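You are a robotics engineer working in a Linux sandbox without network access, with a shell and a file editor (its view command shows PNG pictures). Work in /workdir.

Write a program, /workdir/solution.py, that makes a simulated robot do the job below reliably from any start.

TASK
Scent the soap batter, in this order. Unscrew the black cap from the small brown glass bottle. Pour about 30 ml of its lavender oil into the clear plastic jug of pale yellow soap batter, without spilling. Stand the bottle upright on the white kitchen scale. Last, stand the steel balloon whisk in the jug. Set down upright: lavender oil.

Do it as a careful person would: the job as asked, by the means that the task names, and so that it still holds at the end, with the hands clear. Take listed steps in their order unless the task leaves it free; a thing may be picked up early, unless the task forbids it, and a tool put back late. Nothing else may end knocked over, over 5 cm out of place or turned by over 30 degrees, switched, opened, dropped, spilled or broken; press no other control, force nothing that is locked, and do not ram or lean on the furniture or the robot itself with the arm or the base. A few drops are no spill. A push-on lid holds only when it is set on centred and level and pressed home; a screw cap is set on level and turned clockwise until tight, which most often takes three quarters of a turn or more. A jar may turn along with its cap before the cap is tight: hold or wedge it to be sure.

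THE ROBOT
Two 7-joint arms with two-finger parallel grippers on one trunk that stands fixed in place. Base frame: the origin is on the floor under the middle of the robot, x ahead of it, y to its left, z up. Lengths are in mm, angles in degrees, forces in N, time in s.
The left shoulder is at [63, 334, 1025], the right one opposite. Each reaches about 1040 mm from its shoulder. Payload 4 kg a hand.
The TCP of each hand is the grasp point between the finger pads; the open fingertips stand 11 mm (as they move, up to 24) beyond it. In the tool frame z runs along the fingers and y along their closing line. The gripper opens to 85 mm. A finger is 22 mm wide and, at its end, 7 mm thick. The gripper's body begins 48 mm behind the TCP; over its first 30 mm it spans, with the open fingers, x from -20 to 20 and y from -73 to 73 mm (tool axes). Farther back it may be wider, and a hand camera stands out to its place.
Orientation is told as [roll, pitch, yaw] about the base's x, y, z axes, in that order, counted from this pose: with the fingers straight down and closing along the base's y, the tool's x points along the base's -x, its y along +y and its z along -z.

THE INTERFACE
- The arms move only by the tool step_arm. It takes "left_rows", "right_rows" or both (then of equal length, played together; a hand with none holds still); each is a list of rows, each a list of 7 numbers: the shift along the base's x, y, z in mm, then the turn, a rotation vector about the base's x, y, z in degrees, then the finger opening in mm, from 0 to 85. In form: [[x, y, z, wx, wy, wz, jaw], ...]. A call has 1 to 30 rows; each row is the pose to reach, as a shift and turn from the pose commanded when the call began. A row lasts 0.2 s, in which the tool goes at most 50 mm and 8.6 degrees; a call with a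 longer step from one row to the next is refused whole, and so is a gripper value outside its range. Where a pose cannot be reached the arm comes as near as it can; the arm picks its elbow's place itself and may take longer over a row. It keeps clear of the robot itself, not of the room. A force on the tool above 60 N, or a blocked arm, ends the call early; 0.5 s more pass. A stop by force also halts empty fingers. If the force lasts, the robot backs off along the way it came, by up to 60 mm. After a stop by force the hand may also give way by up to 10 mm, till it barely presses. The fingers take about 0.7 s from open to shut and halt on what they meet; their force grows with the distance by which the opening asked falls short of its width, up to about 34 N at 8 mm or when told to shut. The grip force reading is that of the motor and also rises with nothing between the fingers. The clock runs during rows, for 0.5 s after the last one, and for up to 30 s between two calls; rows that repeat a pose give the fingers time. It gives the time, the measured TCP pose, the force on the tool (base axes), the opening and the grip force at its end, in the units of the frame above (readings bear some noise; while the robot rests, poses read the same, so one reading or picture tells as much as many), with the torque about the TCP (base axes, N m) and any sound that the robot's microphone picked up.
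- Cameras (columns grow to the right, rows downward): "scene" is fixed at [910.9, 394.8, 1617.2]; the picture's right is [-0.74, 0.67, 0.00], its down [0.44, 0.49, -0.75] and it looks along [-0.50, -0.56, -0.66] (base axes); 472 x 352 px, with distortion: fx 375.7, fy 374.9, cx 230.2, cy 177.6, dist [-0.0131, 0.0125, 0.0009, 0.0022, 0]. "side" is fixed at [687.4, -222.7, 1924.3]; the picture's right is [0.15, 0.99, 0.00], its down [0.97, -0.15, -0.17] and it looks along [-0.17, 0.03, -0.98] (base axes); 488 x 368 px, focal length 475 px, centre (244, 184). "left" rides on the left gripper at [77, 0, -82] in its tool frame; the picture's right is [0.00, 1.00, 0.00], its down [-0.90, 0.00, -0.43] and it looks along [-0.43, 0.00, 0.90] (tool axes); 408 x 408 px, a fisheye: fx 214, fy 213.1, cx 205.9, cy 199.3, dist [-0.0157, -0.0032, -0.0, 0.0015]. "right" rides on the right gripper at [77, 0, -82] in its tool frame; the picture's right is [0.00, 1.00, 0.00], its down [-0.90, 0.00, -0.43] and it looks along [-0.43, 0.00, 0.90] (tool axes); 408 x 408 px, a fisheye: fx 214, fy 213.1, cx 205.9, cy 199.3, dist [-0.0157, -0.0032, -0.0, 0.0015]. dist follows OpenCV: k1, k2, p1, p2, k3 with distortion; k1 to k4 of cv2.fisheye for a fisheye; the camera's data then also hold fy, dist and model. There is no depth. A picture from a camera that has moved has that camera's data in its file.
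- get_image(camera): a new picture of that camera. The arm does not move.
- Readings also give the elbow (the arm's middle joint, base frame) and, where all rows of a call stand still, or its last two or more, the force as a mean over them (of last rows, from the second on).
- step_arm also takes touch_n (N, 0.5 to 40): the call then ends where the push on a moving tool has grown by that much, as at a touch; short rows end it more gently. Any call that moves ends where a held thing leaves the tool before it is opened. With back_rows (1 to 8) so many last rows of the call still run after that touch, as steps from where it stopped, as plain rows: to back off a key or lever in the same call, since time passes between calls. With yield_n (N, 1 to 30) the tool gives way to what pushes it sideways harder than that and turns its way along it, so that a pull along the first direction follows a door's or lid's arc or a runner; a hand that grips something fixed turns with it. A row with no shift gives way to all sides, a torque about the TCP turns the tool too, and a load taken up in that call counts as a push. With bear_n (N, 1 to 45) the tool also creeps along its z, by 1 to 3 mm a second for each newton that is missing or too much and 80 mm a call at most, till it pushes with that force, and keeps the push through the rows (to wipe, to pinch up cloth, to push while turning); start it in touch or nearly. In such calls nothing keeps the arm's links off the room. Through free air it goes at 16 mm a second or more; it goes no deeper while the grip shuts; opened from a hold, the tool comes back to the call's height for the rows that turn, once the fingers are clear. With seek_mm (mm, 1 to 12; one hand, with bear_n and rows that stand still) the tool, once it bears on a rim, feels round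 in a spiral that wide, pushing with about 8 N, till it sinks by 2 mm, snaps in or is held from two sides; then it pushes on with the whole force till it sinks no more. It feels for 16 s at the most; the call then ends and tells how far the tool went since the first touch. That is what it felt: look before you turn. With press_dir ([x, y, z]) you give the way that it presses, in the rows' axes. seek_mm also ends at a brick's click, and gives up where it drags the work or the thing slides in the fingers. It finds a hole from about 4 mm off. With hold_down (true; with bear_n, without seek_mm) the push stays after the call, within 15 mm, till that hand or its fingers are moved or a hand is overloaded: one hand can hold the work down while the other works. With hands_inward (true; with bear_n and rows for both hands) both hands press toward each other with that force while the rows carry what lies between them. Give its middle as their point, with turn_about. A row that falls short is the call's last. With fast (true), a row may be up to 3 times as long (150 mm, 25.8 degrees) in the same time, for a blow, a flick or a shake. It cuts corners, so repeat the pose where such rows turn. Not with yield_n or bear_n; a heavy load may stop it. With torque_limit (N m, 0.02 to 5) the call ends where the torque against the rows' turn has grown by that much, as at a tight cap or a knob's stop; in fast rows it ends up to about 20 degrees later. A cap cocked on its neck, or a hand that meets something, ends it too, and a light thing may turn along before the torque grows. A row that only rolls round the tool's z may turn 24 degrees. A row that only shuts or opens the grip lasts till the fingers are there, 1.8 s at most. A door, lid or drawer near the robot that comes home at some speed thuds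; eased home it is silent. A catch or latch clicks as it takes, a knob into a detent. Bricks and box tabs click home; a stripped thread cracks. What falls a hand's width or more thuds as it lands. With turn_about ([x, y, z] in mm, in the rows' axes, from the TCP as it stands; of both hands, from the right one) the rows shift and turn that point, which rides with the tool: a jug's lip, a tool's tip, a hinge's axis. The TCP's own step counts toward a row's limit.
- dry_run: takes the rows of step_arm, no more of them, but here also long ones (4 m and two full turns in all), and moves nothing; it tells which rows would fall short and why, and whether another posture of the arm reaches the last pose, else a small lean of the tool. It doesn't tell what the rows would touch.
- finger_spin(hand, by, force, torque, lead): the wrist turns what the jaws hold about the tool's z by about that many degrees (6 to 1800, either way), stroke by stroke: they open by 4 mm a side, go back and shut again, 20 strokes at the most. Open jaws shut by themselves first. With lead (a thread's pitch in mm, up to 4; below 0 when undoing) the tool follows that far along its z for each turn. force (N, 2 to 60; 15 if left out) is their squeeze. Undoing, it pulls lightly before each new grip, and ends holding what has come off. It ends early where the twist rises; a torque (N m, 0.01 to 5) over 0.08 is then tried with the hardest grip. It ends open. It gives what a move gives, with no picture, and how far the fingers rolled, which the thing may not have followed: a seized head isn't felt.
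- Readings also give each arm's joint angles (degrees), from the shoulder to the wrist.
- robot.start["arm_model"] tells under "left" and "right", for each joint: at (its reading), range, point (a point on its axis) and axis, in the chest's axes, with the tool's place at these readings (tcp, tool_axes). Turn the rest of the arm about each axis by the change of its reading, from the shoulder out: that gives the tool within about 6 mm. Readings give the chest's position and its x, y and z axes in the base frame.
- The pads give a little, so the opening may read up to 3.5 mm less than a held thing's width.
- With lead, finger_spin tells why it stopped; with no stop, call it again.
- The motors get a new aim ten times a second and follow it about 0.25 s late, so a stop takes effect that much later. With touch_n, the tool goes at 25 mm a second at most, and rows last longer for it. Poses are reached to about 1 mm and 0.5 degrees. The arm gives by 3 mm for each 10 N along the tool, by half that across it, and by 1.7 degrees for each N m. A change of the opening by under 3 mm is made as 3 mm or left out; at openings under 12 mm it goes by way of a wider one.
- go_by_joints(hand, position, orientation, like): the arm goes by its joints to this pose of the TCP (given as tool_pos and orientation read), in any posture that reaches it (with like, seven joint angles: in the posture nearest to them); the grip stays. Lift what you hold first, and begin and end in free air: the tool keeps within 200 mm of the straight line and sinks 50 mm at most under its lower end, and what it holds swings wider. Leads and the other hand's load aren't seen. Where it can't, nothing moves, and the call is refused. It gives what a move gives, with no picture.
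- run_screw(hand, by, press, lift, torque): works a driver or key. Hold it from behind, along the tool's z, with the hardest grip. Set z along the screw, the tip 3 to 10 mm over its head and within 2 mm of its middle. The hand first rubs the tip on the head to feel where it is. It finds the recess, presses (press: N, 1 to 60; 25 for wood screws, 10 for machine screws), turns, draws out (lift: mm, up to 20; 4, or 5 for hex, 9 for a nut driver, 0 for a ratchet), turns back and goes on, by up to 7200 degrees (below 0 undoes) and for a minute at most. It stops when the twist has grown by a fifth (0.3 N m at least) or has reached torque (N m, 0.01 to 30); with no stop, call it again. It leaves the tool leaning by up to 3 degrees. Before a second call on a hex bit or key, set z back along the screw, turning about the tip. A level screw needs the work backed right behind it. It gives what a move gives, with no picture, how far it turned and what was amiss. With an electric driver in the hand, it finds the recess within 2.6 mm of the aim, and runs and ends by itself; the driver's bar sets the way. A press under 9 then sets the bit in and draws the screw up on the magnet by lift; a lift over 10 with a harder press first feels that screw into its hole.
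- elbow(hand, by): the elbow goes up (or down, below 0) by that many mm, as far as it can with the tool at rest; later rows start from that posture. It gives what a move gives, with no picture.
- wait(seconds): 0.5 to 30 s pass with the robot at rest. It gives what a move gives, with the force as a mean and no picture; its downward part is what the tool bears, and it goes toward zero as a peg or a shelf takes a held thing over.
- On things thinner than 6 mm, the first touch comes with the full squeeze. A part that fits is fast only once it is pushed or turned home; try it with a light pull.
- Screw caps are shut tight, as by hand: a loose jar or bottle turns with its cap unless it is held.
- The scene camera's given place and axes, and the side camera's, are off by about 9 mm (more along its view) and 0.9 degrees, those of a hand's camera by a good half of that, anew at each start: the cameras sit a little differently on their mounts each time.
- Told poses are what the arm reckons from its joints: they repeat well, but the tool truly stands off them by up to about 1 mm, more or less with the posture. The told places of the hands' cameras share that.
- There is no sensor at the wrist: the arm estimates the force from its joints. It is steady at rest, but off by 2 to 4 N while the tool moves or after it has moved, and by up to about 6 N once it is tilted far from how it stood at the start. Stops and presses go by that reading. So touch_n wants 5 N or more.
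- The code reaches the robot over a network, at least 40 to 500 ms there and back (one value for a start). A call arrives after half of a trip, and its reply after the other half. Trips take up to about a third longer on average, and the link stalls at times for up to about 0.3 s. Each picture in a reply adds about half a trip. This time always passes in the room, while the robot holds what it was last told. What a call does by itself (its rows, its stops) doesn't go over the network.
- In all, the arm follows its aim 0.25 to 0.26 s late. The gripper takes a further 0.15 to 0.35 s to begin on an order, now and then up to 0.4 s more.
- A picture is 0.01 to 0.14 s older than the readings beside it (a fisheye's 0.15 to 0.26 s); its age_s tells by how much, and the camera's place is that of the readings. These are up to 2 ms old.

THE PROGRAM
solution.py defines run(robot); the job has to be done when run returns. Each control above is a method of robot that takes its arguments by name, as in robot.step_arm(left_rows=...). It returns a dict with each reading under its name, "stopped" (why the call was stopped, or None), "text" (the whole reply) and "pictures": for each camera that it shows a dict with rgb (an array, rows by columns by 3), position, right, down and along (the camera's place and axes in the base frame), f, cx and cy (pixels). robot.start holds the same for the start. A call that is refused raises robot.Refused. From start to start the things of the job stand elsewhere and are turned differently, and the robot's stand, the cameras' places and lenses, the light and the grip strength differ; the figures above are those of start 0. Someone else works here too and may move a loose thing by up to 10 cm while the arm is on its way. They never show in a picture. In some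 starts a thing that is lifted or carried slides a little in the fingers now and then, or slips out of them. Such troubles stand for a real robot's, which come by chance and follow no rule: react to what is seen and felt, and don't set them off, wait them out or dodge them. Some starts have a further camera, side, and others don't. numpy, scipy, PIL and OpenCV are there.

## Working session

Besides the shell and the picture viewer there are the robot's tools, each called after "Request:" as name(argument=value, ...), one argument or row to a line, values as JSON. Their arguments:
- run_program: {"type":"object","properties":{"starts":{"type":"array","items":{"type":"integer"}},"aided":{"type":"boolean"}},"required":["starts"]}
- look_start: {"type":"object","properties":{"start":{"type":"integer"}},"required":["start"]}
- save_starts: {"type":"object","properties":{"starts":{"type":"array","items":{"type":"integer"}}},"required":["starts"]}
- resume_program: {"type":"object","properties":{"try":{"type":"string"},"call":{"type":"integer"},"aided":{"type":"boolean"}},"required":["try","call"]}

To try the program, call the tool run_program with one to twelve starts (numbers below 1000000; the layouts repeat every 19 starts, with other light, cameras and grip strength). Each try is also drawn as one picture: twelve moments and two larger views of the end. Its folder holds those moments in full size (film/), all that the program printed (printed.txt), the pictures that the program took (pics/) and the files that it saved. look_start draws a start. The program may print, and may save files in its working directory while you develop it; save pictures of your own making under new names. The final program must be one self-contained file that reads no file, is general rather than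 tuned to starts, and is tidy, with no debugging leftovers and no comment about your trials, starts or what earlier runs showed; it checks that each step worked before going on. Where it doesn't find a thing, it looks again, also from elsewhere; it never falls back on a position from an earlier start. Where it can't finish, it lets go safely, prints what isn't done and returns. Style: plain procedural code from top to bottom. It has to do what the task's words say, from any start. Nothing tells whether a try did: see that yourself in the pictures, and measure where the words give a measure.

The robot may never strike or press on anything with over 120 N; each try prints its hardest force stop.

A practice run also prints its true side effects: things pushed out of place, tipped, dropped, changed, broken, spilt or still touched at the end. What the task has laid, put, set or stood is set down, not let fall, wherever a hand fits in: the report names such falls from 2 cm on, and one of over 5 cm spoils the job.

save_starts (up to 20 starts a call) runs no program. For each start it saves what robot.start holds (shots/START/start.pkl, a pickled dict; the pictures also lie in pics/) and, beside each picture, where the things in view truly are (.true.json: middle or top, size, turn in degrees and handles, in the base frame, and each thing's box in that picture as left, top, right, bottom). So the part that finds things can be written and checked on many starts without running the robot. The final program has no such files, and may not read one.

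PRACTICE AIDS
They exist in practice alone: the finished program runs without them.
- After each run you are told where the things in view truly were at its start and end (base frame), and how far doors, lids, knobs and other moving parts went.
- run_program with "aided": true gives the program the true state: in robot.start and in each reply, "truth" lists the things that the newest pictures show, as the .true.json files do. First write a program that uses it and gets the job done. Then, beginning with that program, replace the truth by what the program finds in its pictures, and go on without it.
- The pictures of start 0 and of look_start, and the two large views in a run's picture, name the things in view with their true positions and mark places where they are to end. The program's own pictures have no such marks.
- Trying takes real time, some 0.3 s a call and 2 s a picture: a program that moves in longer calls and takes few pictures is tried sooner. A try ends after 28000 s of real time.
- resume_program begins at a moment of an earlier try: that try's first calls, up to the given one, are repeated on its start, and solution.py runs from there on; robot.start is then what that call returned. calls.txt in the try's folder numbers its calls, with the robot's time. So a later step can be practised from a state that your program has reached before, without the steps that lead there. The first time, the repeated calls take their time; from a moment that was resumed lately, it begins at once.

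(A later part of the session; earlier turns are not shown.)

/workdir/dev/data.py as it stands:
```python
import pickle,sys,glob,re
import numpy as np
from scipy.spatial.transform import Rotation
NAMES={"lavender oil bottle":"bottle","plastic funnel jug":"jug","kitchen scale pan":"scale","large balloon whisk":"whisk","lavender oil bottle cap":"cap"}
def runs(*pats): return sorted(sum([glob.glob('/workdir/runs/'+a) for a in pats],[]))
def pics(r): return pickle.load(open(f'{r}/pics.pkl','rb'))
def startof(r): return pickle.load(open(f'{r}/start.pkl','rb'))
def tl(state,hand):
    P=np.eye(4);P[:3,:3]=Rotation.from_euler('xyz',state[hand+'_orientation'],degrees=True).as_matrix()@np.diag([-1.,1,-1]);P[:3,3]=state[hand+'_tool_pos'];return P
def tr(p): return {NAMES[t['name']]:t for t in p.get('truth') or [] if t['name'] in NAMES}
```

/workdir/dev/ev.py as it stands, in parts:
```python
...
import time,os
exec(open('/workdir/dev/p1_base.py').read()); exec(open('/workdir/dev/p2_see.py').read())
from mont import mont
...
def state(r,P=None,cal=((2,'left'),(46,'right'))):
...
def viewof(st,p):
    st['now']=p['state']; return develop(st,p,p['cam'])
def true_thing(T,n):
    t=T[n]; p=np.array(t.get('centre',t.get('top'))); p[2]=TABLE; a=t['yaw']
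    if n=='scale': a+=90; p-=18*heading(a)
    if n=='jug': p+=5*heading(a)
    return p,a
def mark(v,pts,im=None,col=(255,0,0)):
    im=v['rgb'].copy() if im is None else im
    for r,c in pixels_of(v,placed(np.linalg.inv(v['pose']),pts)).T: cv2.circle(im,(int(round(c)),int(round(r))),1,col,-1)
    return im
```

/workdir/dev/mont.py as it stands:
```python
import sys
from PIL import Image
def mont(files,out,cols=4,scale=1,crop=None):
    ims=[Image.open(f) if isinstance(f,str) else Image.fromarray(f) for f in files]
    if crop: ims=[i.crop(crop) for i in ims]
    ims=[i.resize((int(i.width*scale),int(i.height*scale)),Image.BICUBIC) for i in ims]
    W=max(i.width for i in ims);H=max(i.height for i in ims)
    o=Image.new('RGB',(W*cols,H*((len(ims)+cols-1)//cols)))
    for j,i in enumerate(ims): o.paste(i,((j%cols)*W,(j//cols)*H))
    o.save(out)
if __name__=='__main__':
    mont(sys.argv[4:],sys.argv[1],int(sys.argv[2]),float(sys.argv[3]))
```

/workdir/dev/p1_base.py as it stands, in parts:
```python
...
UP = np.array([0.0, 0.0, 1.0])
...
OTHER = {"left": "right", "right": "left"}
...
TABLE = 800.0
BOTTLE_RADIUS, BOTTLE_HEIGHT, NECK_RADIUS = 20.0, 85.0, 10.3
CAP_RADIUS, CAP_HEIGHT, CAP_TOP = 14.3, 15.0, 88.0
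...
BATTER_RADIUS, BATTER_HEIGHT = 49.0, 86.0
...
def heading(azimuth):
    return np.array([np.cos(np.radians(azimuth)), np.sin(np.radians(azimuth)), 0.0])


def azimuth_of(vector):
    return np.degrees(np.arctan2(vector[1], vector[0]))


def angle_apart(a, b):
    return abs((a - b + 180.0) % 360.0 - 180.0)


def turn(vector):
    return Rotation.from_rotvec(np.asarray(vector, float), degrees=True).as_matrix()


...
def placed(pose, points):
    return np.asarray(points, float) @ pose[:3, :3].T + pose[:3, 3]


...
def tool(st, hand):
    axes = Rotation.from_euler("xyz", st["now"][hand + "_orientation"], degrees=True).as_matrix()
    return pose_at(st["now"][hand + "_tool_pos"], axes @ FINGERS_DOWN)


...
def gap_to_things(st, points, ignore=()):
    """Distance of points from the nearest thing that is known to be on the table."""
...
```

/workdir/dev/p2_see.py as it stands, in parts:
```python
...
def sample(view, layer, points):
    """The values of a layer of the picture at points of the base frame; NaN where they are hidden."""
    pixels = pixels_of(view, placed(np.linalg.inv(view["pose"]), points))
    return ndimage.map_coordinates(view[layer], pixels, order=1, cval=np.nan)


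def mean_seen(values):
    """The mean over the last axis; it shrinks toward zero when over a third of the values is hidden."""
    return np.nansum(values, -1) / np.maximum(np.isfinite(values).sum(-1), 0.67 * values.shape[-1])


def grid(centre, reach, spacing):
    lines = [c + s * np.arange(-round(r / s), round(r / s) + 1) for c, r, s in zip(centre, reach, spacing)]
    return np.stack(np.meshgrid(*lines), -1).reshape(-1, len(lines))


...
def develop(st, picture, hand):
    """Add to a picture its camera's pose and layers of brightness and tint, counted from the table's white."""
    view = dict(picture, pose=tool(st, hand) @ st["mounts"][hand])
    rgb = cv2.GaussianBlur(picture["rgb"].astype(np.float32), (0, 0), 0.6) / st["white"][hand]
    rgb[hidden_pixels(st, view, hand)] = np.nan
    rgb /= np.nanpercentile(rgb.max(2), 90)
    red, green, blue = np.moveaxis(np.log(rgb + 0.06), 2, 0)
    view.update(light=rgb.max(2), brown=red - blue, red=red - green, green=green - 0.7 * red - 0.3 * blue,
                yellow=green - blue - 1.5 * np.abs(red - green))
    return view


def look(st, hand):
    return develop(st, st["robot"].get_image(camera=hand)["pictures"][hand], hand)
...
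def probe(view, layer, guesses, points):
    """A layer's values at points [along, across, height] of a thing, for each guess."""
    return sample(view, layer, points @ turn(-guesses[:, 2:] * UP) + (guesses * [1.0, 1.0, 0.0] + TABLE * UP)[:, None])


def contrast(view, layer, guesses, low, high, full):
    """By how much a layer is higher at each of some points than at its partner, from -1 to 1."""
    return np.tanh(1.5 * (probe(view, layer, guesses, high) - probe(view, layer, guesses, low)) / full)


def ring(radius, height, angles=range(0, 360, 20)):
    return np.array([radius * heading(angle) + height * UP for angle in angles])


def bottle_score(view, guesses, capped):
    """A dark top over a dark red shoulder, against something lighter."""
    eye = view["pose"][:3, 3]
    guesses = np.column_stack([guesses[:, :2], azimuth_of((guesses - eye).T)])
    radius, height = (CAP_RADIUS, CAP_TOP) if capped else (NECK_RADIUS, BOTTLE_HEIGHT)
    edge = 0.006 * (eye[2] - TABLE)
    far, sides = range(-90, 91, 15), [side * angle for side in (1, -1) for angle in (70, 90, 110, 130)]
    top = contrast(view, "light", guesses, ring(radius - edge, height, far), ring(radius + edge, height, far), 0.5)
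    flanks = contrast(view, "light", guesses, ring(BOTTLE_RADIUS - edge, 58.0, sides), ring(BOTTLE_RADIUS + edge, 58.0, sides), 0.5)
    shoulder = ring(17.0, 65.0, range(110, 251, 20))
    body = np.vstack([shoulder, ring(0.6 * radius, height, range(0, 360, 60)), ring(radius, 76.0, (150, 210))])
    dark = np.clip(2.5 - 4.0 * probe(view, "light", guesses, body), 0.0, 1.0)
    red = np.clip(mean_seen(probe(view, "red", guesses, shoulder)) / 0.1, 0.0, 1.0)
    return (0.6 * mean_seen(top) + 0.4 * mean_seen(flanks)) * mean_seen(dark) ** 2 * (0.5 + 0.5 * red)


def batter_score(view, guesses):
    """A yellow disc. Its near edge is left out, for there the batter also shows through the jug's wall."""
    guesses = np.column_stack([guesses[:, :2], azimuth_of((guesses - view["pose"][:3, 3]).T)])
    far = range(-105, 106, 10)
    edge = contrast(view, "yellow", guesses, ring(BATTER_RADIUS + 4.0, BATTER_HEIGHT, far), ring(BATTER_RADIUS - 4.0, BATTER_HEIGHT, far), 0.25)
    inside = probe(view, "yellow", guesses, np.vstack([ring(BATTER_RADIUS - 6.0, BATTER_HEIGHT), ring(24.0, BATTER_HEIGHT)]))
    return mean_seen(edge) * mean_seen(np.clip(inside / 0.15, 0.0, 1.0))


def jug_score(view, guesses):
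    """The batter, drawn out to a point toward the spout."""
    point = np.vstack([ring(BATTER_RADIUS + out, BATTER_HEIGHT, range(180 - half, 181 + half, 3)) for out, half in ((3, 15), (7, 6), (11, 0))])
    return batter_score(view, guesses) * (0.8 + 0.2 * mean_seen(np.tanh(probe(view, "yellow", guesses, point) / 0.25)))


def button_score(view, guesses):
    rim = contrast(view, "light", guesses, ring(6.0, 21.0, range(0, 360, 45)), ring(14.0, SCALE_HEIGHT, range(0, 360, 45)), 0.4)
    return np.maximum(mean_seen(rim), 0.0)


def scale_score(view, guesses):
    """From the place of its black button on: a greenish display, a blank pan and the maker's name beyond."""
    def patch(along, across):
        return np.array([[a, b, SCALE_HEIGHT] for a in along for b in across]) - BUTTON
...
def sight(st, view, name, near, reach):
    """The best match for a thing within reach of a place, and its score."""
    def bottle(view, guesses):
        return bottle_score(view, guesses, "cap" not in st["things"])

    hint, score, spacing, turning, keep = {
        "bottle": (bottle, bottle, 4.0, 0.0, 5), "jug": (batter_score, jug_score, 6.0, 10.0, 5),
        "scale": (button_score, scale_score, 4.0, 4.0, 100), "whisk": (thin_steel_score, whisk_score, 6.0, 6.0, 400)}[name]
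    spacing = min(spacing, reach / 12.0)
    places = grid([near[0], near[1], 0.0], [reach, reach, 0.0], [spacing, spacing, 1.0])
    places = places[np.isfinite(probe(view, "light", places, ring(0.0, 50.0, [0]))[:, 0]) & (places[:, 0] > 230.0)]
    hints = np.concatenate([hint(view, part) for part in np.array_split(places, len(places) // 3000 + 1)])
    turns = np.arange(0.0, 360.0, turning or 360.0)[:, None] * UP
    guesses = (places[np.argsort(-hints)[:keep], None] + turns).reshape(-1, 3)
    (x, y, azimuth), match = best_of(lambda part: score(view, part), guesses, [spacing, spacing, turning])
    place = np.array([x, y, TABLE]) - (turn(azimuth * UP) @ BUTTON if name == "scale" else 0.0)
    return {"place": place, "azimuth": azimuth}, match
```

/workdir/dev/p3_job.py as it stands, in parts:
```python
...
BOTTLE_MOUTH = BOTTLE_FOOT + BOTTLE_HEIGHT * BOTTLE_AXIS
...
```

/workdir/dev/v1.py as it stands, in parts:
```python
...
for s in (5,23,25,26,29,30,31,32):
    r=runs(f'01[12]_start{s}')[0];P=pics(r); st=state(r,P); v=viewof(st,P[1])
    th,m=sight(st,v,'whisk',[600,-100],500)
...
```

View /workdir/dev/a.png

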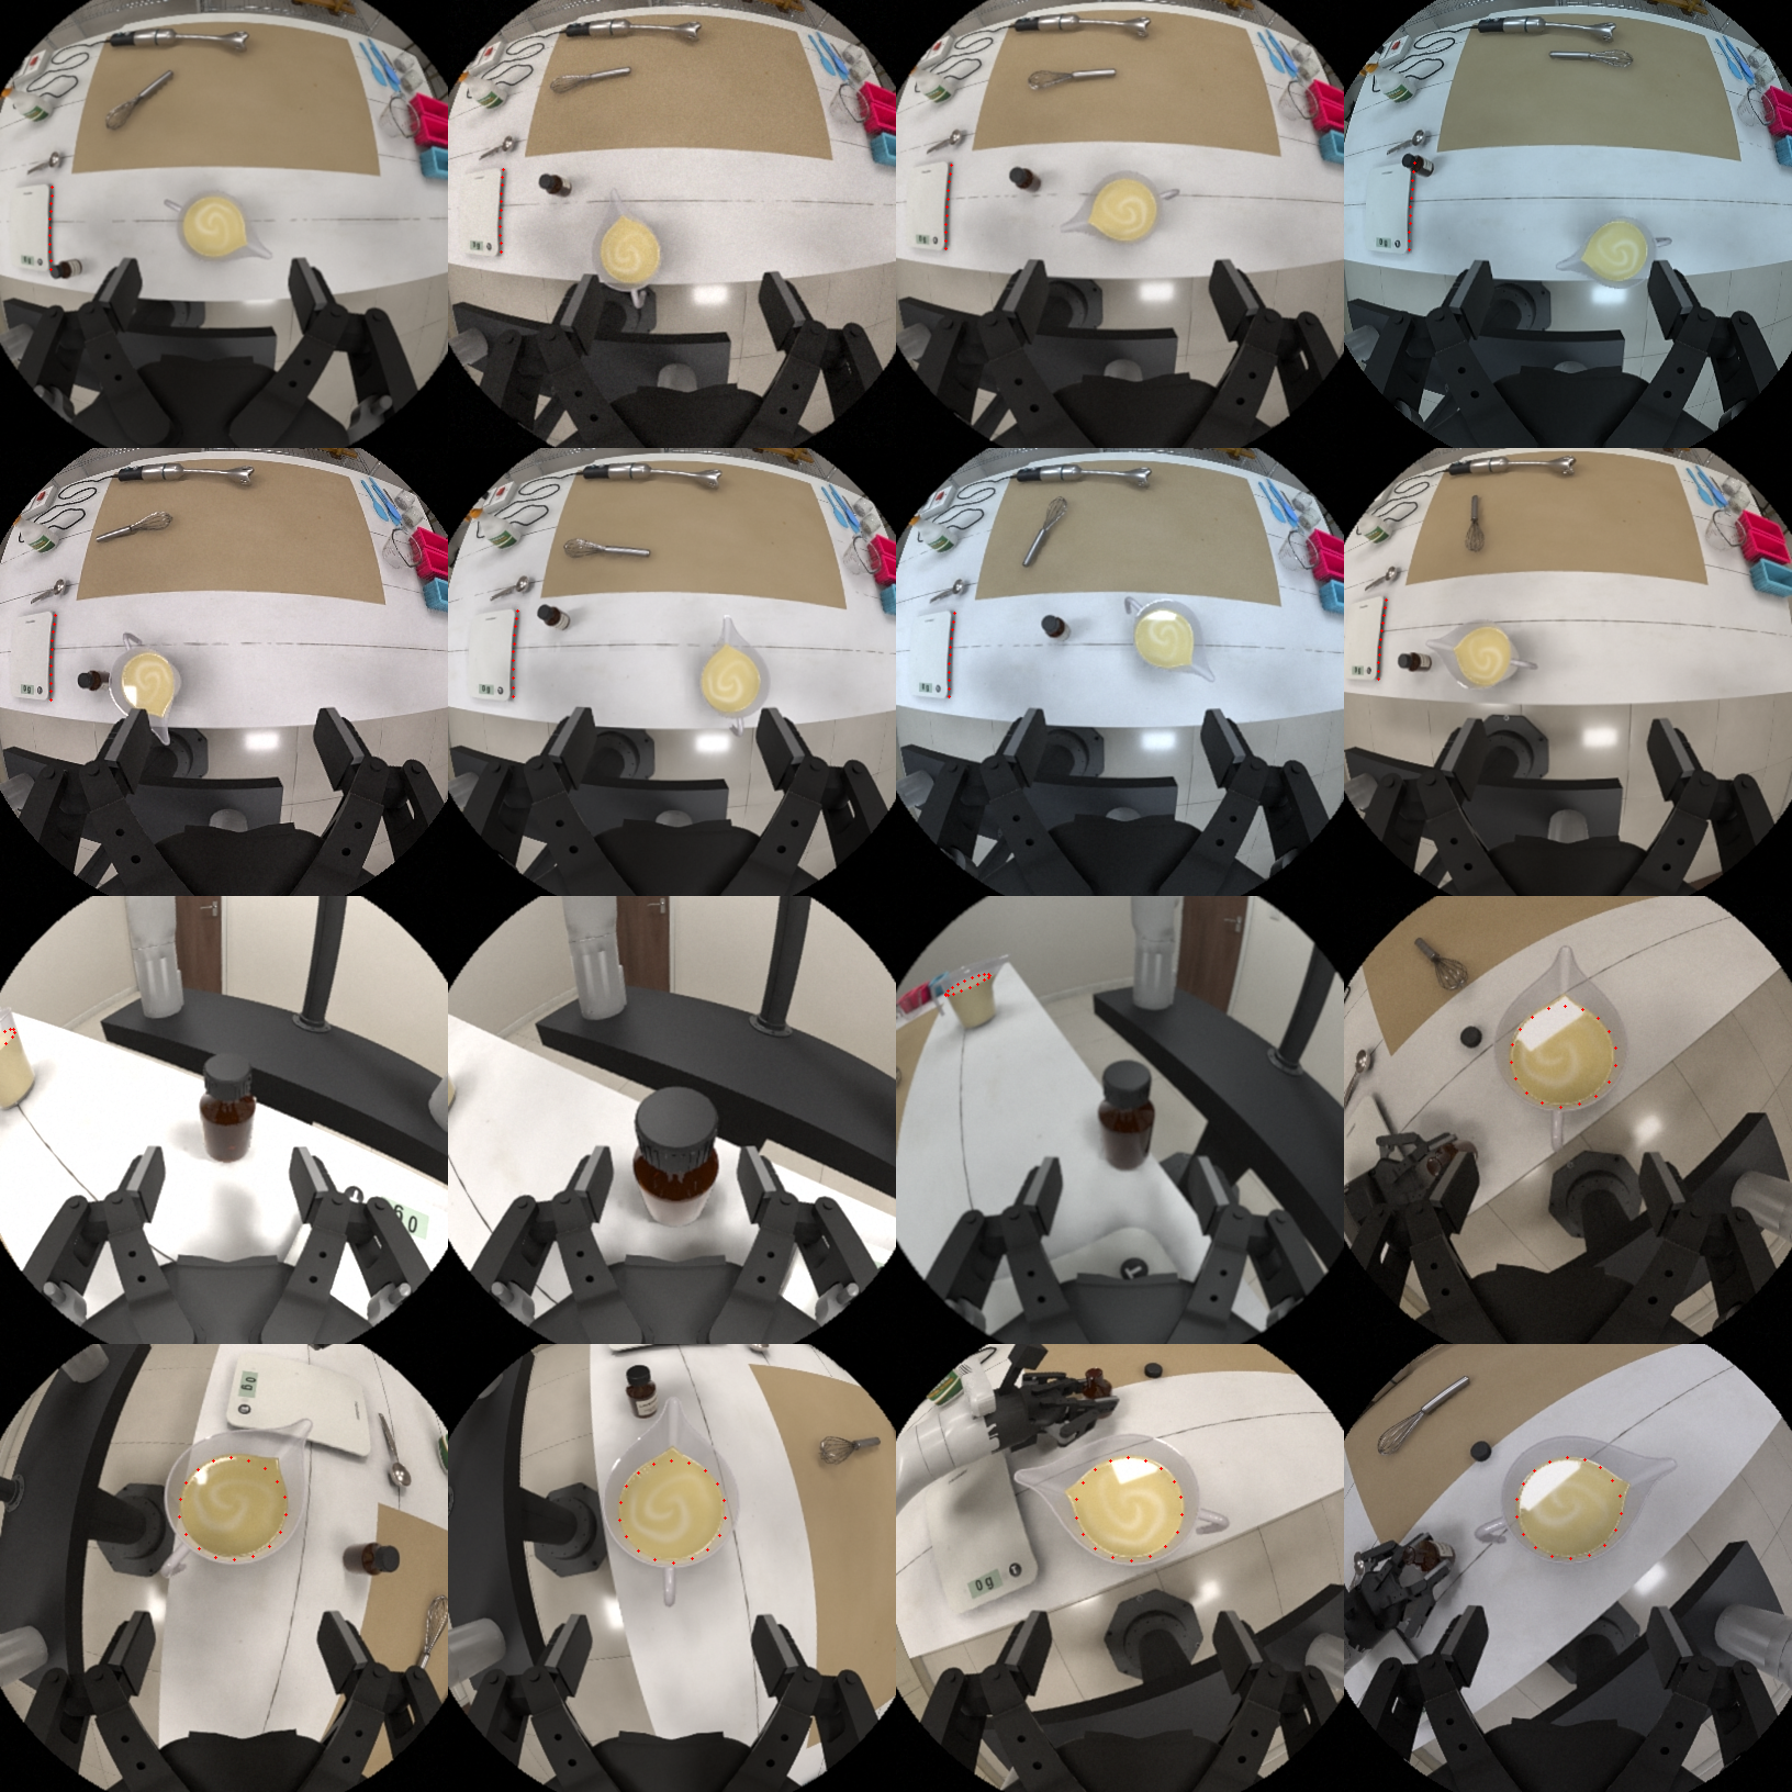

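```bash
cd /workdir/dev && python - <<'E'
s=open('p2_see.py').read()
a=s.index('def bottle_score'); b=s.index('def button_score')
s=s[:a]+'''def bottle_score(view, guesses, capped):
    """A dark top, the cap or the mouth, over a dark red shoulder."""
    eye = view["pose"][:3, 3]
    guesses = np.column_stack([guesses[:, :2], azimuth_of((guesses - eye).T)])
    margin = 0.006 * (eye[2] - TABLE)

    def edge(radius, height, angles):
        inner, outer = (probe(view, "light", guesses, ring(radius + out, height, angles)) for out in (-margin, margin))
        step = np.log((outer + 0.1) / (inner + 0.1))
        return mean_seen(np.tanh(2.0 * np.maximum(step, -0.7 * step)))

    radius, height = (CAP_RADIUS, CAP_TOP) if capped else (NECK_RADIUS, BOTTLE_HEIGHT)
    outline = (0.45 * edge(radius, height, range(-90, 91, 15)) + 0.15 * edge(radius, height - 8.0, (-100, -90, 90, 100))
               + 0.4 * edge(BOTTLE_RADIUS, 58.0, (-120, -105, -90, -75, 75, 90, 105, 120)))
    shoulder = ring(17.0, 65.0, range(110, 251, 20))
    body = np.vstack([shoulder, ring(0.7 * radius, height, range(0, 360, 60)), ring(radius, 76.0, (150, 210))])
    dark = np.clip(3.5 - 5.0 * probe(view, "light", guesses, body), 0.0, 1.0)
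    red = np.tanh(mean_seen(probe(view, "red", guesses, shoulder)) / 0.12)
    return outline * mean_seen(dark) ** 2 * (0.3 + 0.7 * red)


def batter_score(view, guesses):
    yellow = probe(view, "yellow", guesses, np.vstack([ring(radius, BATTER_HEIGHT, range(0, 360, 30)) for radius in (22.0, 44.0)]))
    return np.maximum(mean_seen(np.tanh(yellow / 0.12)), 0.0)


def jug_score(view, guesses):
    """The batter's outline, a disc drawn out toward the spout, save where it also shows through the wall."""
    angles = np.concatenate([np.arange(-135.0, 136.0, 10.0), np.arange(145.0, 216.0, 5.0)])
    radii = BATTER_RADIUS + 14.0 * np.maximum(1.0 - angle_apart(angles, 180.0) / 48.0, 0.0) ** 2
    inner, outer = ((radii + out)[:, None] * ring(1.0, 0.0, angles) + BATTER_HEIGHT * UP for out in (-3.0, 3.0))
    edge = contrast(view, "yellow", guesses, outer, inner, 0.25)
    to_eye = view["pose"][:3, 3] - guesses * [1.0, 1.0, 0.0] - (TABLE + BATTER_HEIGHT) * UP
    outward = ring(1.0, -0.25, angles) @ turn(-guesses[:, 2:] * UP)
    weights = np.where((outward * to_eye[:, None]).sum(2) > BATTER_RADIUS, 0.1, 1.0)
    return mean_seen(edge * weights) / weights.mean(1) * batter_score(view, guesses)


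'''+s[b:]
s=s.replace('''    return view


def look''','''    view["yellow"][(picture["rgb"].min(2) > 245) | (rgb.min(2) > 1.08)] = np.nan  # glare hides the tint
    return view


def look''')
s=s.replace('''"jug": (batter_score, jug_score, 6.0, 10.0, 5)''','''"jug": (batter_score, jug_score, 4.0, 10.0, 120)''')
s=s.replace('''    places = places[np.isfinite(probe(view, "light", places, ring(0.0, 50.0, [0]))[:, 0]) & (places[:, 0] > 230.0)]
''','''    taken = gap_to_things(st, places + TABLE * UP, ignore=(name, "scale") if name == "bottle" else (name,)) < 0.0 + 20.0 * (name == "whisk")
    places = places[np.isfinite(probe(view, "light", places, ring(0.0, 50.0, [0]))[:, 0]) & (places[:, 0] > 230.0) & ~taken]
    if not len(places):
        return None, 0.0
''')
open('p2_see.py','w').write(s)
E
cat > v2.py <<'E'
from ev import *
name=sys.argv[1]; idx=eval(sys.argv[2])
for r in runs('011*','012*'):
    P=pics(r); st=state(r,P); o=[]; t=time.time(); T0=tr(P[0])
    for i,reach in idx:
        if i>=len(P) or P[i]['cam'] not in OTHER: continue
        T=dict(T0,**tr(P[i]))
        st['things']={n:dict(zip(('place','azimuth'),true_thing(T,n))) for n in T if n!='cap' or i>9} if name=='whisk' else {'cap':{'place':np.zeros(3),'azimuth':0}} if i>9 else {}
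        v=viewof(st,P[i]); p,a=true_thing(T,name)
        near=p if reach<300 else np.array([600,-100,800.])
        th,m=sight(st,v,name,near,reach)
        if th is None: o.append('-'*20); continue
        d=th['place']-p
        f=heading(azimuth_of(p-v['pose'][:3,3]) if name in('bottle','jug') else a)
        o.append(f"{i}:{m:.2f}({d@f:5.1f},{d@np.cross(UP,f):5.1f}"+(f",{(th['azimuth']-a+180)%360-180:4.0f})" if name!='bottle' else ')'))
    print(r[-2:],*o,round(time.time()-t,1))
E
python v2.py bottle "[(1,500),(2,500),(5,500),(6,130),(7,25),(8,25),(9,5),(13,150),(14,500),(46,500)]"; python v2.py jug "[(1,500),(2,500),(5,150),(10,150),(15,40),(41,40),(52,500),(54,40)]";  python v2.py scale "[(1,500),(2,500),(4,150),(5,500),(13,150),(14,150),(46,500)]"; python v2.py whisk "[(1,500),(2,500),(4,500),(14,500),(45,500),(46,500)]"
```

```text
t1 1:0.82( -0.5, -1.0) 2:0.88( -2.7,  4.1) 5:0.26(-10.8,  0.7) 6:0.90(  1.7,  1.0) 7:0.81(  0.1, -0.0) 8:0.77(  1.1, -0.5) 9:0.58(  0.9, -0.3) 13:0.68( 11.7,  0.7) 14:0.67( 10.4,  0.9) 46:0.24(-376.9,-369.1) 1.7
t5 1:0.78( -2.0, -3.9) 2:0.60( -4.5,  1.9) 5:0.77( -5.5, -0.7) 6:0.86(  1.1, -0.1) 7:0.49(  0.6, -0.6) 8:0.60(  0.2,  0.2) 9:0.45( -0.0, -0.2) 13:0.67( 13.8,  0.0) 14:0.75( 18.3,  1.2) 46:0.24(-410.7,-321.5) 1.6
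21 1:0.70(  6.1, -1.6) 2:0.88( -2.6,  2.5) 5:0.89(  0.0,  2.0) 6:0.90( -1.2,  2.3) 7:0.72( -3.0,  2.2) 8:0.71( -1.0,  0.7) 9:0.57( -1.3,  1.1) 13:0.73( 11.4,  2.9) 14:0.71( 21.0,  4.1) 46:0.71( 27.8,  1.4) 1.6
23 1:0.89( -5.5,  0.3) 2:0.93(  2.3,  3.3) 5:0.87( -8.8, -1.0) 6:0.93(  2.3, -1.6) 7:0.83(  0.8, -1.2) 8:0.77(  0.1, -1.5) 9:0.58(  0.2, -0.7) 13:0.73( 15.9, -2.0) 14:0.74( 15.2,  0.4) 46:0.29(-451.2,-275.5) 1.7
25 1:0.90(  0.1, -2.5) 2:0.90( -4.0,  3.8) 5:0.86( -4.2, -0.9) 6:0.89(  1.3,  0.3) 7:0.80( -1.0, -0.5) 8:0.82(  0.1,  0.1) 9:0.57( -0.5,  0.1) 13:0.75( 14.2,  1.0) 14:0.69( 18.8,  1.0) 46:0.26(-409.1,-333.5) 1.7
26 1:0.87( -8.6,  0.5) 2:0.84( -1.8,  1.4) 5:0.09(-344.8,105.1) 6:0.88( -0.0,  0.6) 7:0.80( -0.3,  0.3) 8:0.79(  1.1,  0.1) 9:0.51(  1.4,  0.3) 13:0.75( 11.9,  0.5) 14:0.72( 17.2,  1.1) 46:0.15(-431.5,-309.3) 1.6
27 1:0.84( -7.7, -3.4) 2:0.52( -2.5,  2.8) 5:0.18(-14.7, -1.2) 6:0.74(  1.3,  0.2) 7:0.72( -0.5,  0.3) 8:0.64(  0.8,  0.0) 9:0.47(  0.3,  0.0) 1.2
28 1:0.86( -5.3, -3.8) 2:0.74( -0.4,  5.8) 5:0.86(  0.7,  2.9) 6:0.84(  1.9,  0.6) 7:0.76( -0.7, -0.1) 8:0.63( -1.7, -0.6) 9:0.54( -1.3, -0.1) 13:0.69( 14.3,  0.6) 14:0.64( 15.8, -0.1) 46:0.26(-409.7,-331.7) 1.6
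29 1:0.94( -3.3, -1.4) 2:0.90( -3.6,  2.3) 5:0.90( -3.5, -0.0) 6:0.91(  0.9,  0.4) 7:0.81( -0.6,  0.2) 8:0.72(  0.7, -0.0) 9:0.55(  0.9, -0.1) 13:0.73( 12.8,  0.6) 14:0.68(  9.4,  0.5) 46:0.32(-420.3,-301.6) 1.6
30 1:0.92( -6.4,  1.6) 2:0.86( -6.1,  0.9) 5:0.14(-422.2,128.5) 6:0.86( -0.8,  0.8) 7:0.77( -1.7,  0.2) 8:0.65( -0.7, -0.4) 9:0.56( -0.7, -0.2) 13:0.72( 11.5,  1.1) 14:0.71( 16.5,  0.7) 46:0.73( 10.2, -0.8) 1.7
31 1:0.90( -2.7, -1.3) 2:0.80( -9.0,  3.9) 5:0.11(-56.1,-373.9) 6:0.82(  1.6,  0.4) 7:0.77( -0.1, -0.4) 8:0.72( -0.1, -1.2) 9:0.56( -0.4, -0.7) 13:0.74( 14.8,  1.6) 14:0.70( 19.8, -0.8) 46:0.22(-403.4,-325.5) 1.6
32 1:0.89(  1.8, -3.1) 2:0.91( -1.6,  3.8) 5:0.90( -1.0,  0.7) 6:0.92(  1.3,  0.2) 7:0.84(  0.1,  0.5) 8:0.76(  0.6, -0.1) 9:0.54(  0.1,  0.0) 13:0.72( 13.3,  0.3) 14:0.71( 20.0,  2.7) 46:0.27(-414.1,-318.7) 1.6
33 1:0.92( -4.6, -1.1) 2:0.92( -4.1,  3.2) 5:0.90( -5.2, -0.1) 6:0.93(  1.5,  1.2) 7:0.84(  0.8,  0.4) 8:0.79(  0.1, -0.8) 9:0.53(  0.1, -1.0) 13:0.65(  4.8,  0.5) 14:0.71( 18.2,  1.0) 46:0.26(-420.6,-313.3) 1.7
34 1:0.82( -0.1, -0.7) 2:0.93( -0.9,  6.7) 5:0.82( -1.5,  0.2) 6:0.92(  1.8, -0.5) 7:0.80( -0.4,  0.2) 8:0.66( -0.5,  0.2) 9:0.57(  0.1, -0.2) 13:0.77( 13.0, -0.2) 14:0.70( 16.8,  2.8) 46:0.66( 23.7, -1.1) 1.7
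t1 1:0.62(  1.4, -1.9,   3) 2:0.32( -7.2,  4.9,  78) 5:0.70(  1.1,  1.3,   0) 10:0.70(  1.3,  2.1,  -1) 15:0.77(  0.3,  1.7,  -2) 41:0.68(  2.8,  0.8,  -5) 52:0.60(  3.8,  0.3,   4) 1.0
t5 1:0.59(  2.8, -2.5,  -1) 2:0.39(  4.4,  1.6, -94) 5:0.70(  2.8,  1.0,   0) 10:0.70(  3.0,  1.3,   2) 15:0.71(  1.0,  0.1,  -1) 41:0.73(  2.5, -0.3,   0) 52:0.36(  9.9, -1.1,  53) 1.1
21 1:0.44(  5.9, -1.3,   1) 2:0.35( -1.8,  2.3,  -1) 5:0.72(  3.9,  3.1,   1) 10:0.64( -0.5,  1.8,   1) 15:0.75( -0.5, -0.1,  -1) 41:0.58(  2.2,  1.8,   0) 52:0.03(-109.5,314.0,  23) 54:0.14( 18.0, -1.9,-112) 1.1
23 1:0.58(  0.8,  1.1,  -4) 2:0.29(  5.0,  5.0,  10) 5:0.69( -0.7,  0.5,   1) 10:0.65( -0.4,  0.3,  -1) 15:0.65(  2.5, -2.1,  65) 41:0.70(  3.1, -3.1,   5) 52:0.12(-373.6,467.4,  -6) 54:0.59(  2.4,  0.8,  -7) 1.1
25 1:0.58(  2.8,  0.7,   0) 2:0.25(  0.0,  3.4,  -8) 5:0.69(  0.2, -0.8,  -2) 10:0.67(  2.5,  1.6,   2) 15:0.72(  1.3, -1.4,  -8) 41:0.80(  4.5, -0.6,   5) 52:0.13(-384.0,412.1, -75) 54:0.57(  3.4, -1.1,-130) 1.1
26 1:0.57(  1.1,  0.3,   2) 2:0.10(-21.5, 22.4,  96) 5:0.69(  1.5, -0.2,   0) 10:0.67(  1.2,  0.4,   1) 15:0.72(  1.9,  0.9,   0) 41:0.65(  4.9,  5.4,   7) 0.9
27 1:0.60(  1.6,  3.4,   2) 2:0.08(-12.2, -5.4, 174) 5:0.71(  2.3, -1.1,  -0) 10:0.72(  2.3,  1.4,   1) 0.6
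28 1:0.35( -4.4, -3.3,   5) 2:0.52( -0.6,  6.4,   3) 5:0.69(  3.8,  0.4,  -2) 10:0.67(  2.1, -1.7,  -0) 15:0.75(  2.7,  0.5,   2) 41:0.59( -1.1,  2.7, 102) 52:0.04(-86.5,-16.9, -70) 54:0.46(  7.4, -3.8,  -4) 1.1
29 1:0.50(  2.2,  0.2, -38) 2:0.33( -1.3,  3.1,   3) 5:0.68(  1.6, -0.4,   1) 10:0.66(  1.5,  1.7,   1) 15:0.71(  0.8,  0.0,   2) 41:0.70(  4.8, -1.8,  -3) 52:0.01(-222.9,346.0,  -1) 54:0.31(  3.5,  6.3, 171) 1.0
30 1:0.62( -0.1, -2.3,   0) 2:0.05(-57.8, 15.9,-170) 5:0.70( -1.1, -0.2,  -2) 10:0.46( -1.2, -1.5,  -1) 15:0.78(  1.5, -0.2,  -3) 41:0.52(  4.2,  5.0, 143) 52:0.03(-410.8,199.9,-154) 54:0.61(  3.5, -0.7,  -7) 1.0
31 1:0.48(  3.1,  1.8,  -2) 2:0.10(-15.0, -1.6,  94) 5:0.67(  1.3,  1.4,  -1) 10:0.67(  0.6,  1.6,   1) 15:0.70(  2.3,  2.0,  -2) 41:0.75(  3.9,  2.4,  -3) 52:0.01(-356.9,252.5,  74) 54:0.58(  3.2, -1.2, -16) 1.1
32 1:0.52(  5.2, -1.9,  -2) 2:0.44(  0.3,  4.3,   7) 5:0.69(  1.3,  1.5,   1) 10:0.62(  2.1, -0.6,  -1) 15:0.78(  1.5,  1.7,  -2) 41:0.62(  2.7,  2.3,  31) 0.8
33 1:0.56(  1.9, -0.2,   6) 2:0.31( -5.3,  1.4,   6) 5:0.70(  2.3, -0.1,  -0) 10:0.65( -0.2,  1.8,   1) 15:0.74(  0.0,  1.6,   1) 41:0.60(  2.3,  2.0,  -1) 0.8
34 1:0.59(  2.5,  1.6,   0) 2:0.29( 10.4,  6.7, 162) 5:0.69(  2.6,  1.8,  -1) 10:0.71(  2.4,  1.3,  -0) 15:0.75(  2.6,  1.6,  -0) 41:0.69(  7.1,  1.9,   0) 52:0.13(-297.7,415.5, 111) 54:0.34( 10.8, -2.6,  -7) 1.1
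t1 1:0.79(  1.3,  3.0,   1) 2:0.91(  3.0,  4.2,   1) 4:0.87(  1.0,  3.5,   2) 5:0.20(-58.9,-386.1,  -7) 13:0.20(230.0, 70.0,  -0) 14:0.94( -3.0,  2.6,   1) 46:0.36(398.9, 25.6,  -4) 1.0
t5 1:0.78(  3.0,  3.4,   1) 2:0.79(  2.3,  1.0,   2) 4:0.78(  1.0,  3.0,   2) 5:0.23(-74.8,-378.3,  12) 13:0.43( -2.5, -0.6,   1) 14:0.81( -0.5,  1.0,  -0) 46:0.53(401.6, 28.5,  -4) 1.0
21 1:0.79(  2.0,  4.9,   0) 2:0.89(  0.0,  3.1,   1) 4:0.82( -1.2,  3.6,   2) 5:0.29( 98.3,-162.8,-173) 13:0.18(220.2,-195.2, -68) 14:0.93( -3.0,  2.8,   0) 46:0.65( -6.2, 11.3,   3) 1.0
23 1:0.80( -1.2, -1.5,   1) 2:0.90(  4.8,  0.2,   2) 4:0.84(  2.5,  2.6,   2) 5:0.31(-166.2,-514.7,-125) 13:0.19(216.2, -3.8,  17) 14:0.73( -1.0, -0.4,   1) 46:0.44(398.6, 20.2,  -2) 1.0
25 1:0.79(  4.0,  2.7,   1) 2:0.87(  4.5,  0.5,   0) 4:0.85(  2.0,  3.2,   2) 5:0.23(  6.0,-188.9, 106) 13:0.12(213.8,-205.0, -70) 14:0.73( -2.0,  3.1,   1) 46:0.48(402.6, 28.3,  -2) 1.0
26 1:0.85( -2.2, -2.3,   1) 2:0.90(  0.3,  2.2,   1) 4:0.86( -0.2,  2.0,   2) 5:0.30(-79.4,-416.0, -16) 13:0.14(-52.9,-110.9,-175) 14:0.86(  0.2, -3.4,  -1) 46:0.54(393.5, 14.7,   1) 1.0
27 1:0.82(  2.8, -2.9,   1) 2:0.82(  1.0,  0.5,   2) 4:0.88(  0.8,  2.9,   2) 5:0.20(-75.9,-451.9,  10) 0.6
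28 1:0.59(  1.3, -6.1,   2) 2:0.83(  6.2,  1.8,   0) 4:0.82(  1.0,  5.9,   2) 5:0.93(  1.0,  5.1,   1) 13:0.13( 17.4,-119.1,-132) 14:0.76(  4.0, -2.0,  -3) 46:0.43(401.3, 25.3,  -3) 1.0
29 1:0.87(  0.0,  0.6,   1) 2:0.84(  1.5,  2.9,   1) 4:0.86(  0.5,  3.2,   2) 5:0.28( 60.7,-76.9, -17) 13:0.23(220.4,-20.0,  17) 14:0.83( -1.2,  1.7,   1) 46:0.38(456.9,-79.3, 146) 1.0
30 1:0.80( -2.5, -0.0,   1) 2:0.88( -0.5,  3.6,   1) 4:0.80( -0.7,  3.4,   2) 5:0.23(-80.6,-510.0,  10) 13:0.15(221.7,-196.1, -66) 14:0.84( -0.8, -3.6,  -1) 46:0.41(404.1, -1.5, -16) 1.0
31 1:0.77( -0.7, -3.9,   1) 2:0.79(  4.3,  3.5,   0) 4:0.83(  0.5,  5.0,   2) 5:0.24(-75.1,-369.3,  13) 13:0.17(-59.4,-99.8,-165) 14:0.89(  2.2, -0.9,  -1) 46:0.41( 91.5,108.6,  11) 1.0
32 1:0.81(  3.5,  7.1,   1) 2:0.86(  2.8,  2.7,   2) 4:0.87(  0.8,  4.6,   2) 5:0.21( 37.1,-240.4, -19) 13:0.25(221.3,-23.5,  19) 14:0.79( -1.6,  0.7,  -2) 46:0.46(401.2, 32.5,  -3) 1.0
33 1:0.82(  0.3, -1.6,   1) 2:0.90(  3.0,  4.7,   2) 4:0.87(  0.5,  4.6,   2) 5:0.29(-57.6,-288.4, 172) 13:0.16(-54.0,-109.8,-174) 14:0.93( -0.0, -0.4,  -1) 46:0.43(397.2, 21.0,  -1) 1.1
34 1:0.79( -1.0,  3.7,   1) 2:0.92(  5.0, -0.3,   1) 4:0.87(  3.8,  1.5,   2) 5:0.33( -3.2,  2.8,   2) 13:0.14(223.8,-95.1,  -6) 14:0.78( -2.3, -0.8,  -1) 46:0.30(394.0, 33.5,   0) 1.0
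t1 1:0.43( -4.4, -1.3,  -2) 2:0.47( -5.4,  1.9,  -0) 4:0.20(-465.3,-46.8,-171) 14:0.41(-400.5,-52.2,  -4) 45:0.42(-401.4,-53.2,  -5) 46:0.58( -5.2,  0.6,  -1) 3.6
t5 1:0.38( -4.9,  0.1,   3) 2:0.63( -6.8, -2.8,  -0) 4:0.25(170.6,-239.8,   1) 14:0.27(214.4,-346.1, 132) 45:0.29(217.1,-345.2, 131) 46:0.54( -2.2, -0.0,   0) 3.4
21 1:0.61( -7.0, -5.2,   1) 2:0.55( -3.5, -4.3,   1) 4:0.24(-132.0,-272.4, -53) 14:0.26( 45.3,-233.3,  89) 45:0.27( 46.0,-234.9,  90) 46:0.53( -0.6, -0.8,   1) 3.4
23 1:0.39(  0.4, 16.6,   0) 2:0.48(-10.6, -6.7,   0) 4:0.27(271.1,-64.6,  33) 14:0.26(247.3,132.5, 173) 45:0.28(244.5,129.5, 175) 46:0.58( -4.5,  0.3,   0) 3.4
25 1:0.32(  1.6, -0.7,  -2) 2:0.46( -4.2, -1.9,   2) 4:0.25(337.0,-106.4,-180) 14:0.26(322.9,111.1, 176) 45:0.26(325.1,107.1, 178) 46:0.58( -3.0, -0.9,   0) 3.4
26 1:0.39(-180.2,147.8,  -6) 2:0.25(-144.5,158.6, -10) 4:0.21(-531.5,-65.0,-171) 14:0.27(-401.9,-269.7,  10) 45:0.28(-401.5,-269.3,  10) 46:0.68( -0.7, -1.3,   0) 3.5
27 1:0.68( -5.6,  1.3,   1) 2:0.33( -7.1, -9.2,  -9) 4:0.27(-184.3,-361.9, -60) 1.7
28 1:0.36( -0.6,  7.0,   2) 2:0.41( -0.6, -4.6,   3) 4:0.27(344.4,-49.6,  45) 14:0.25(297.5,127.4,-175) 45:0.26(297.1,130.4,-177) 46:0.60( -2.9, -2.4,   0) 3.3
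29 1:0.39(  7.7,-10.8,   0) 2:0.45( -3.0,  0.6,  -0) 4:0.24(-38.0,-12.9,  -0) 14:0.28(-218.7,-128.8,  -0) 45:0.29(-316.9, 56.3, -40) 46:0.70( -2.7, -0.5,  -1) 3.3
30 1:0.45( -4.0,  5.4,   1) 2:0.45(  2.5,  4.4,   0) 4:0.24(289.7,-58.6,  50) 14:0.27(209.2,107.3,-167) 45:0.28(209.8,111.5,-169) 46:0.61( -3.9,  1.6,   0) 3.3
31 1:0.40( -2.6, -3.8,  -1) 2:0.50(  2.7,  3.4,   0) 4:0.22(-48.9,366.0, 108) 14:0.26(-212.5,181.1, -63) 45:0.25(-51.5,405.2, -68) 46:0.49(  1.8, -2.5,   0) 3.4
32 1:0.63(-10.9, -4.8,   0) 2:0.57( -7.7, -0.9,   0) 4:0.33(-187.2,-389.1, -95) 14:0.24(-127.4,-358.1,  43) 45:0.26(-128.7,-357.1,  44) 46:0.58( -0.8, -0.8,   1) 3.4
33 1:0.39( -3.5,  1.9,   1) 2:0.59(  2.1, -0.7,   0) 4:0.28(318.6,-43.5,  45) 14:0.26(266.5,137.3,-176) 45:0.28(267.6,141.0,-178) 46:0.64( -2.4, -0.4,   0) 3.5
34 1:0.57( -5.8, -2.5,  -2) 2:0.46( -0.8,  2.0,  -0) 4:0.31(-338.2, 37.0,-120) 14:0.27(-241.6,-138.2,  20) 45:0.27(-241.1,-138.5,  20) 46:0.71( -5.5, -0.8,  -0) 3.9
```

```bash
cd /workdir/dev && cat > v3.py <<'E'
from ev import *
exec(open('p3_job.py').read())
W={1:108,5:107,21:106,23:106,25:107,26:108,28:105,29:104,30:105,31:107,32:105,33:106,34:107}
ims=[]
for s in sorted(W,key=W.get):
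    r=runs(f'01[12]_start{s}')[0];P=pics(r); st=state(r,P); o=[]
    for i in range(15,41,2):
        a,b=viewof(st,P[i]),viewof(st,P[i+1])
        d=np.nan_to_num(np.log(a['light']+.1)-np.log(b['light']+.1))
        d=np.abs(cv2.GaussianBlur(d,(0,0),1.0)-cv2.GaussianBlur(d,(0,0),8))
        a['d']=d
        mouth=placed(tool(st,'left'),BOTTLE_MOUTH)
        pts=grid(mouth-60*UP,[15,15,40],[1.5,1.5,1.])
        x=sample(a,'d',pts); x=x[np.isfinite(x)]
        o.append(f'{np.max(x)/np.median(d[np.isfinite(a["light"])]):5.1f}')
        if s in(23,29,26) and i>=29: ims.append(mark(a,grid(mouth-60*UP,[15,15,40],[15,15,40]),np.repeat(np.clip(d*4000,0,255).astype(np.uint8)[...,None],3,2))[100:330])
    print(f'{s:2d}',W[s],*o)
mont(ims,'a.png',6,.8)
E
python v3.py
```

```text
29 104  12.8  26.8  18.9  16.4  26.9  20.3  16.5  20.7  40.4  19.5 130.7 105.5 122.9
28 105  13.9  34.1  24.7  20.5  44.2  20.4  49.4  20.3  36.2 345.0 374.2 215.8 279.1
30 105   9.3  30.5  12.7  16.6  29.4  12.9  17.0  27.7  32.6  50.9  89.1  80.9  83.8
32 105   7.8  23.4  18.1  18.1   9.9  14.4   7.7   9.6   7.0  10.9  62.7  94.8  80.3
21 106  10.3  25.4  17.6  21.3  65.3  16.4  13.3  15.5  13.5 305.1 355.6 241.5 313.3
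23 106  13.6 109.6  17.5  47.8  10.4  10.0  20.8  11.8  20.6 115.2 113.4 113.5 103.5
33 106  19.7  16.4  18.1  32.3  17.1  19.6  22.1  35.6  21.3  79.4 150.3 124.8 100.6
 5 107  24.3  17.0  10.9  11.8   8.0   8.8   8.6  18.6  29.4  26.4  66.9  39.8  50.4
25 107  28.2  13.4   9.9   9.7  15.6   8.1  11.0  10.9  17.0  74.2  60.7  75.7  80.8
31 107  33.6  11.2  12.9  16.4  21.2  13.0  14.6  36.2  87.4 138.5 124.9 105.7 115.4
34 107  20.6  36.8  40.4  11.9  21.9  25.6  39.4  14.1  84.1 173.3 125.2 107.7 137.2
 1 108  10.0  11.4   8.5   9.2   7.6  23.7  12.8   8.5  18.8  54.7  55.6  41.2  62.0
26 108  18.1  17.8  21.5  15.2  28.6   8.9  10.6  30.7  71.2  80.9  66.5  68.1  73.6
```

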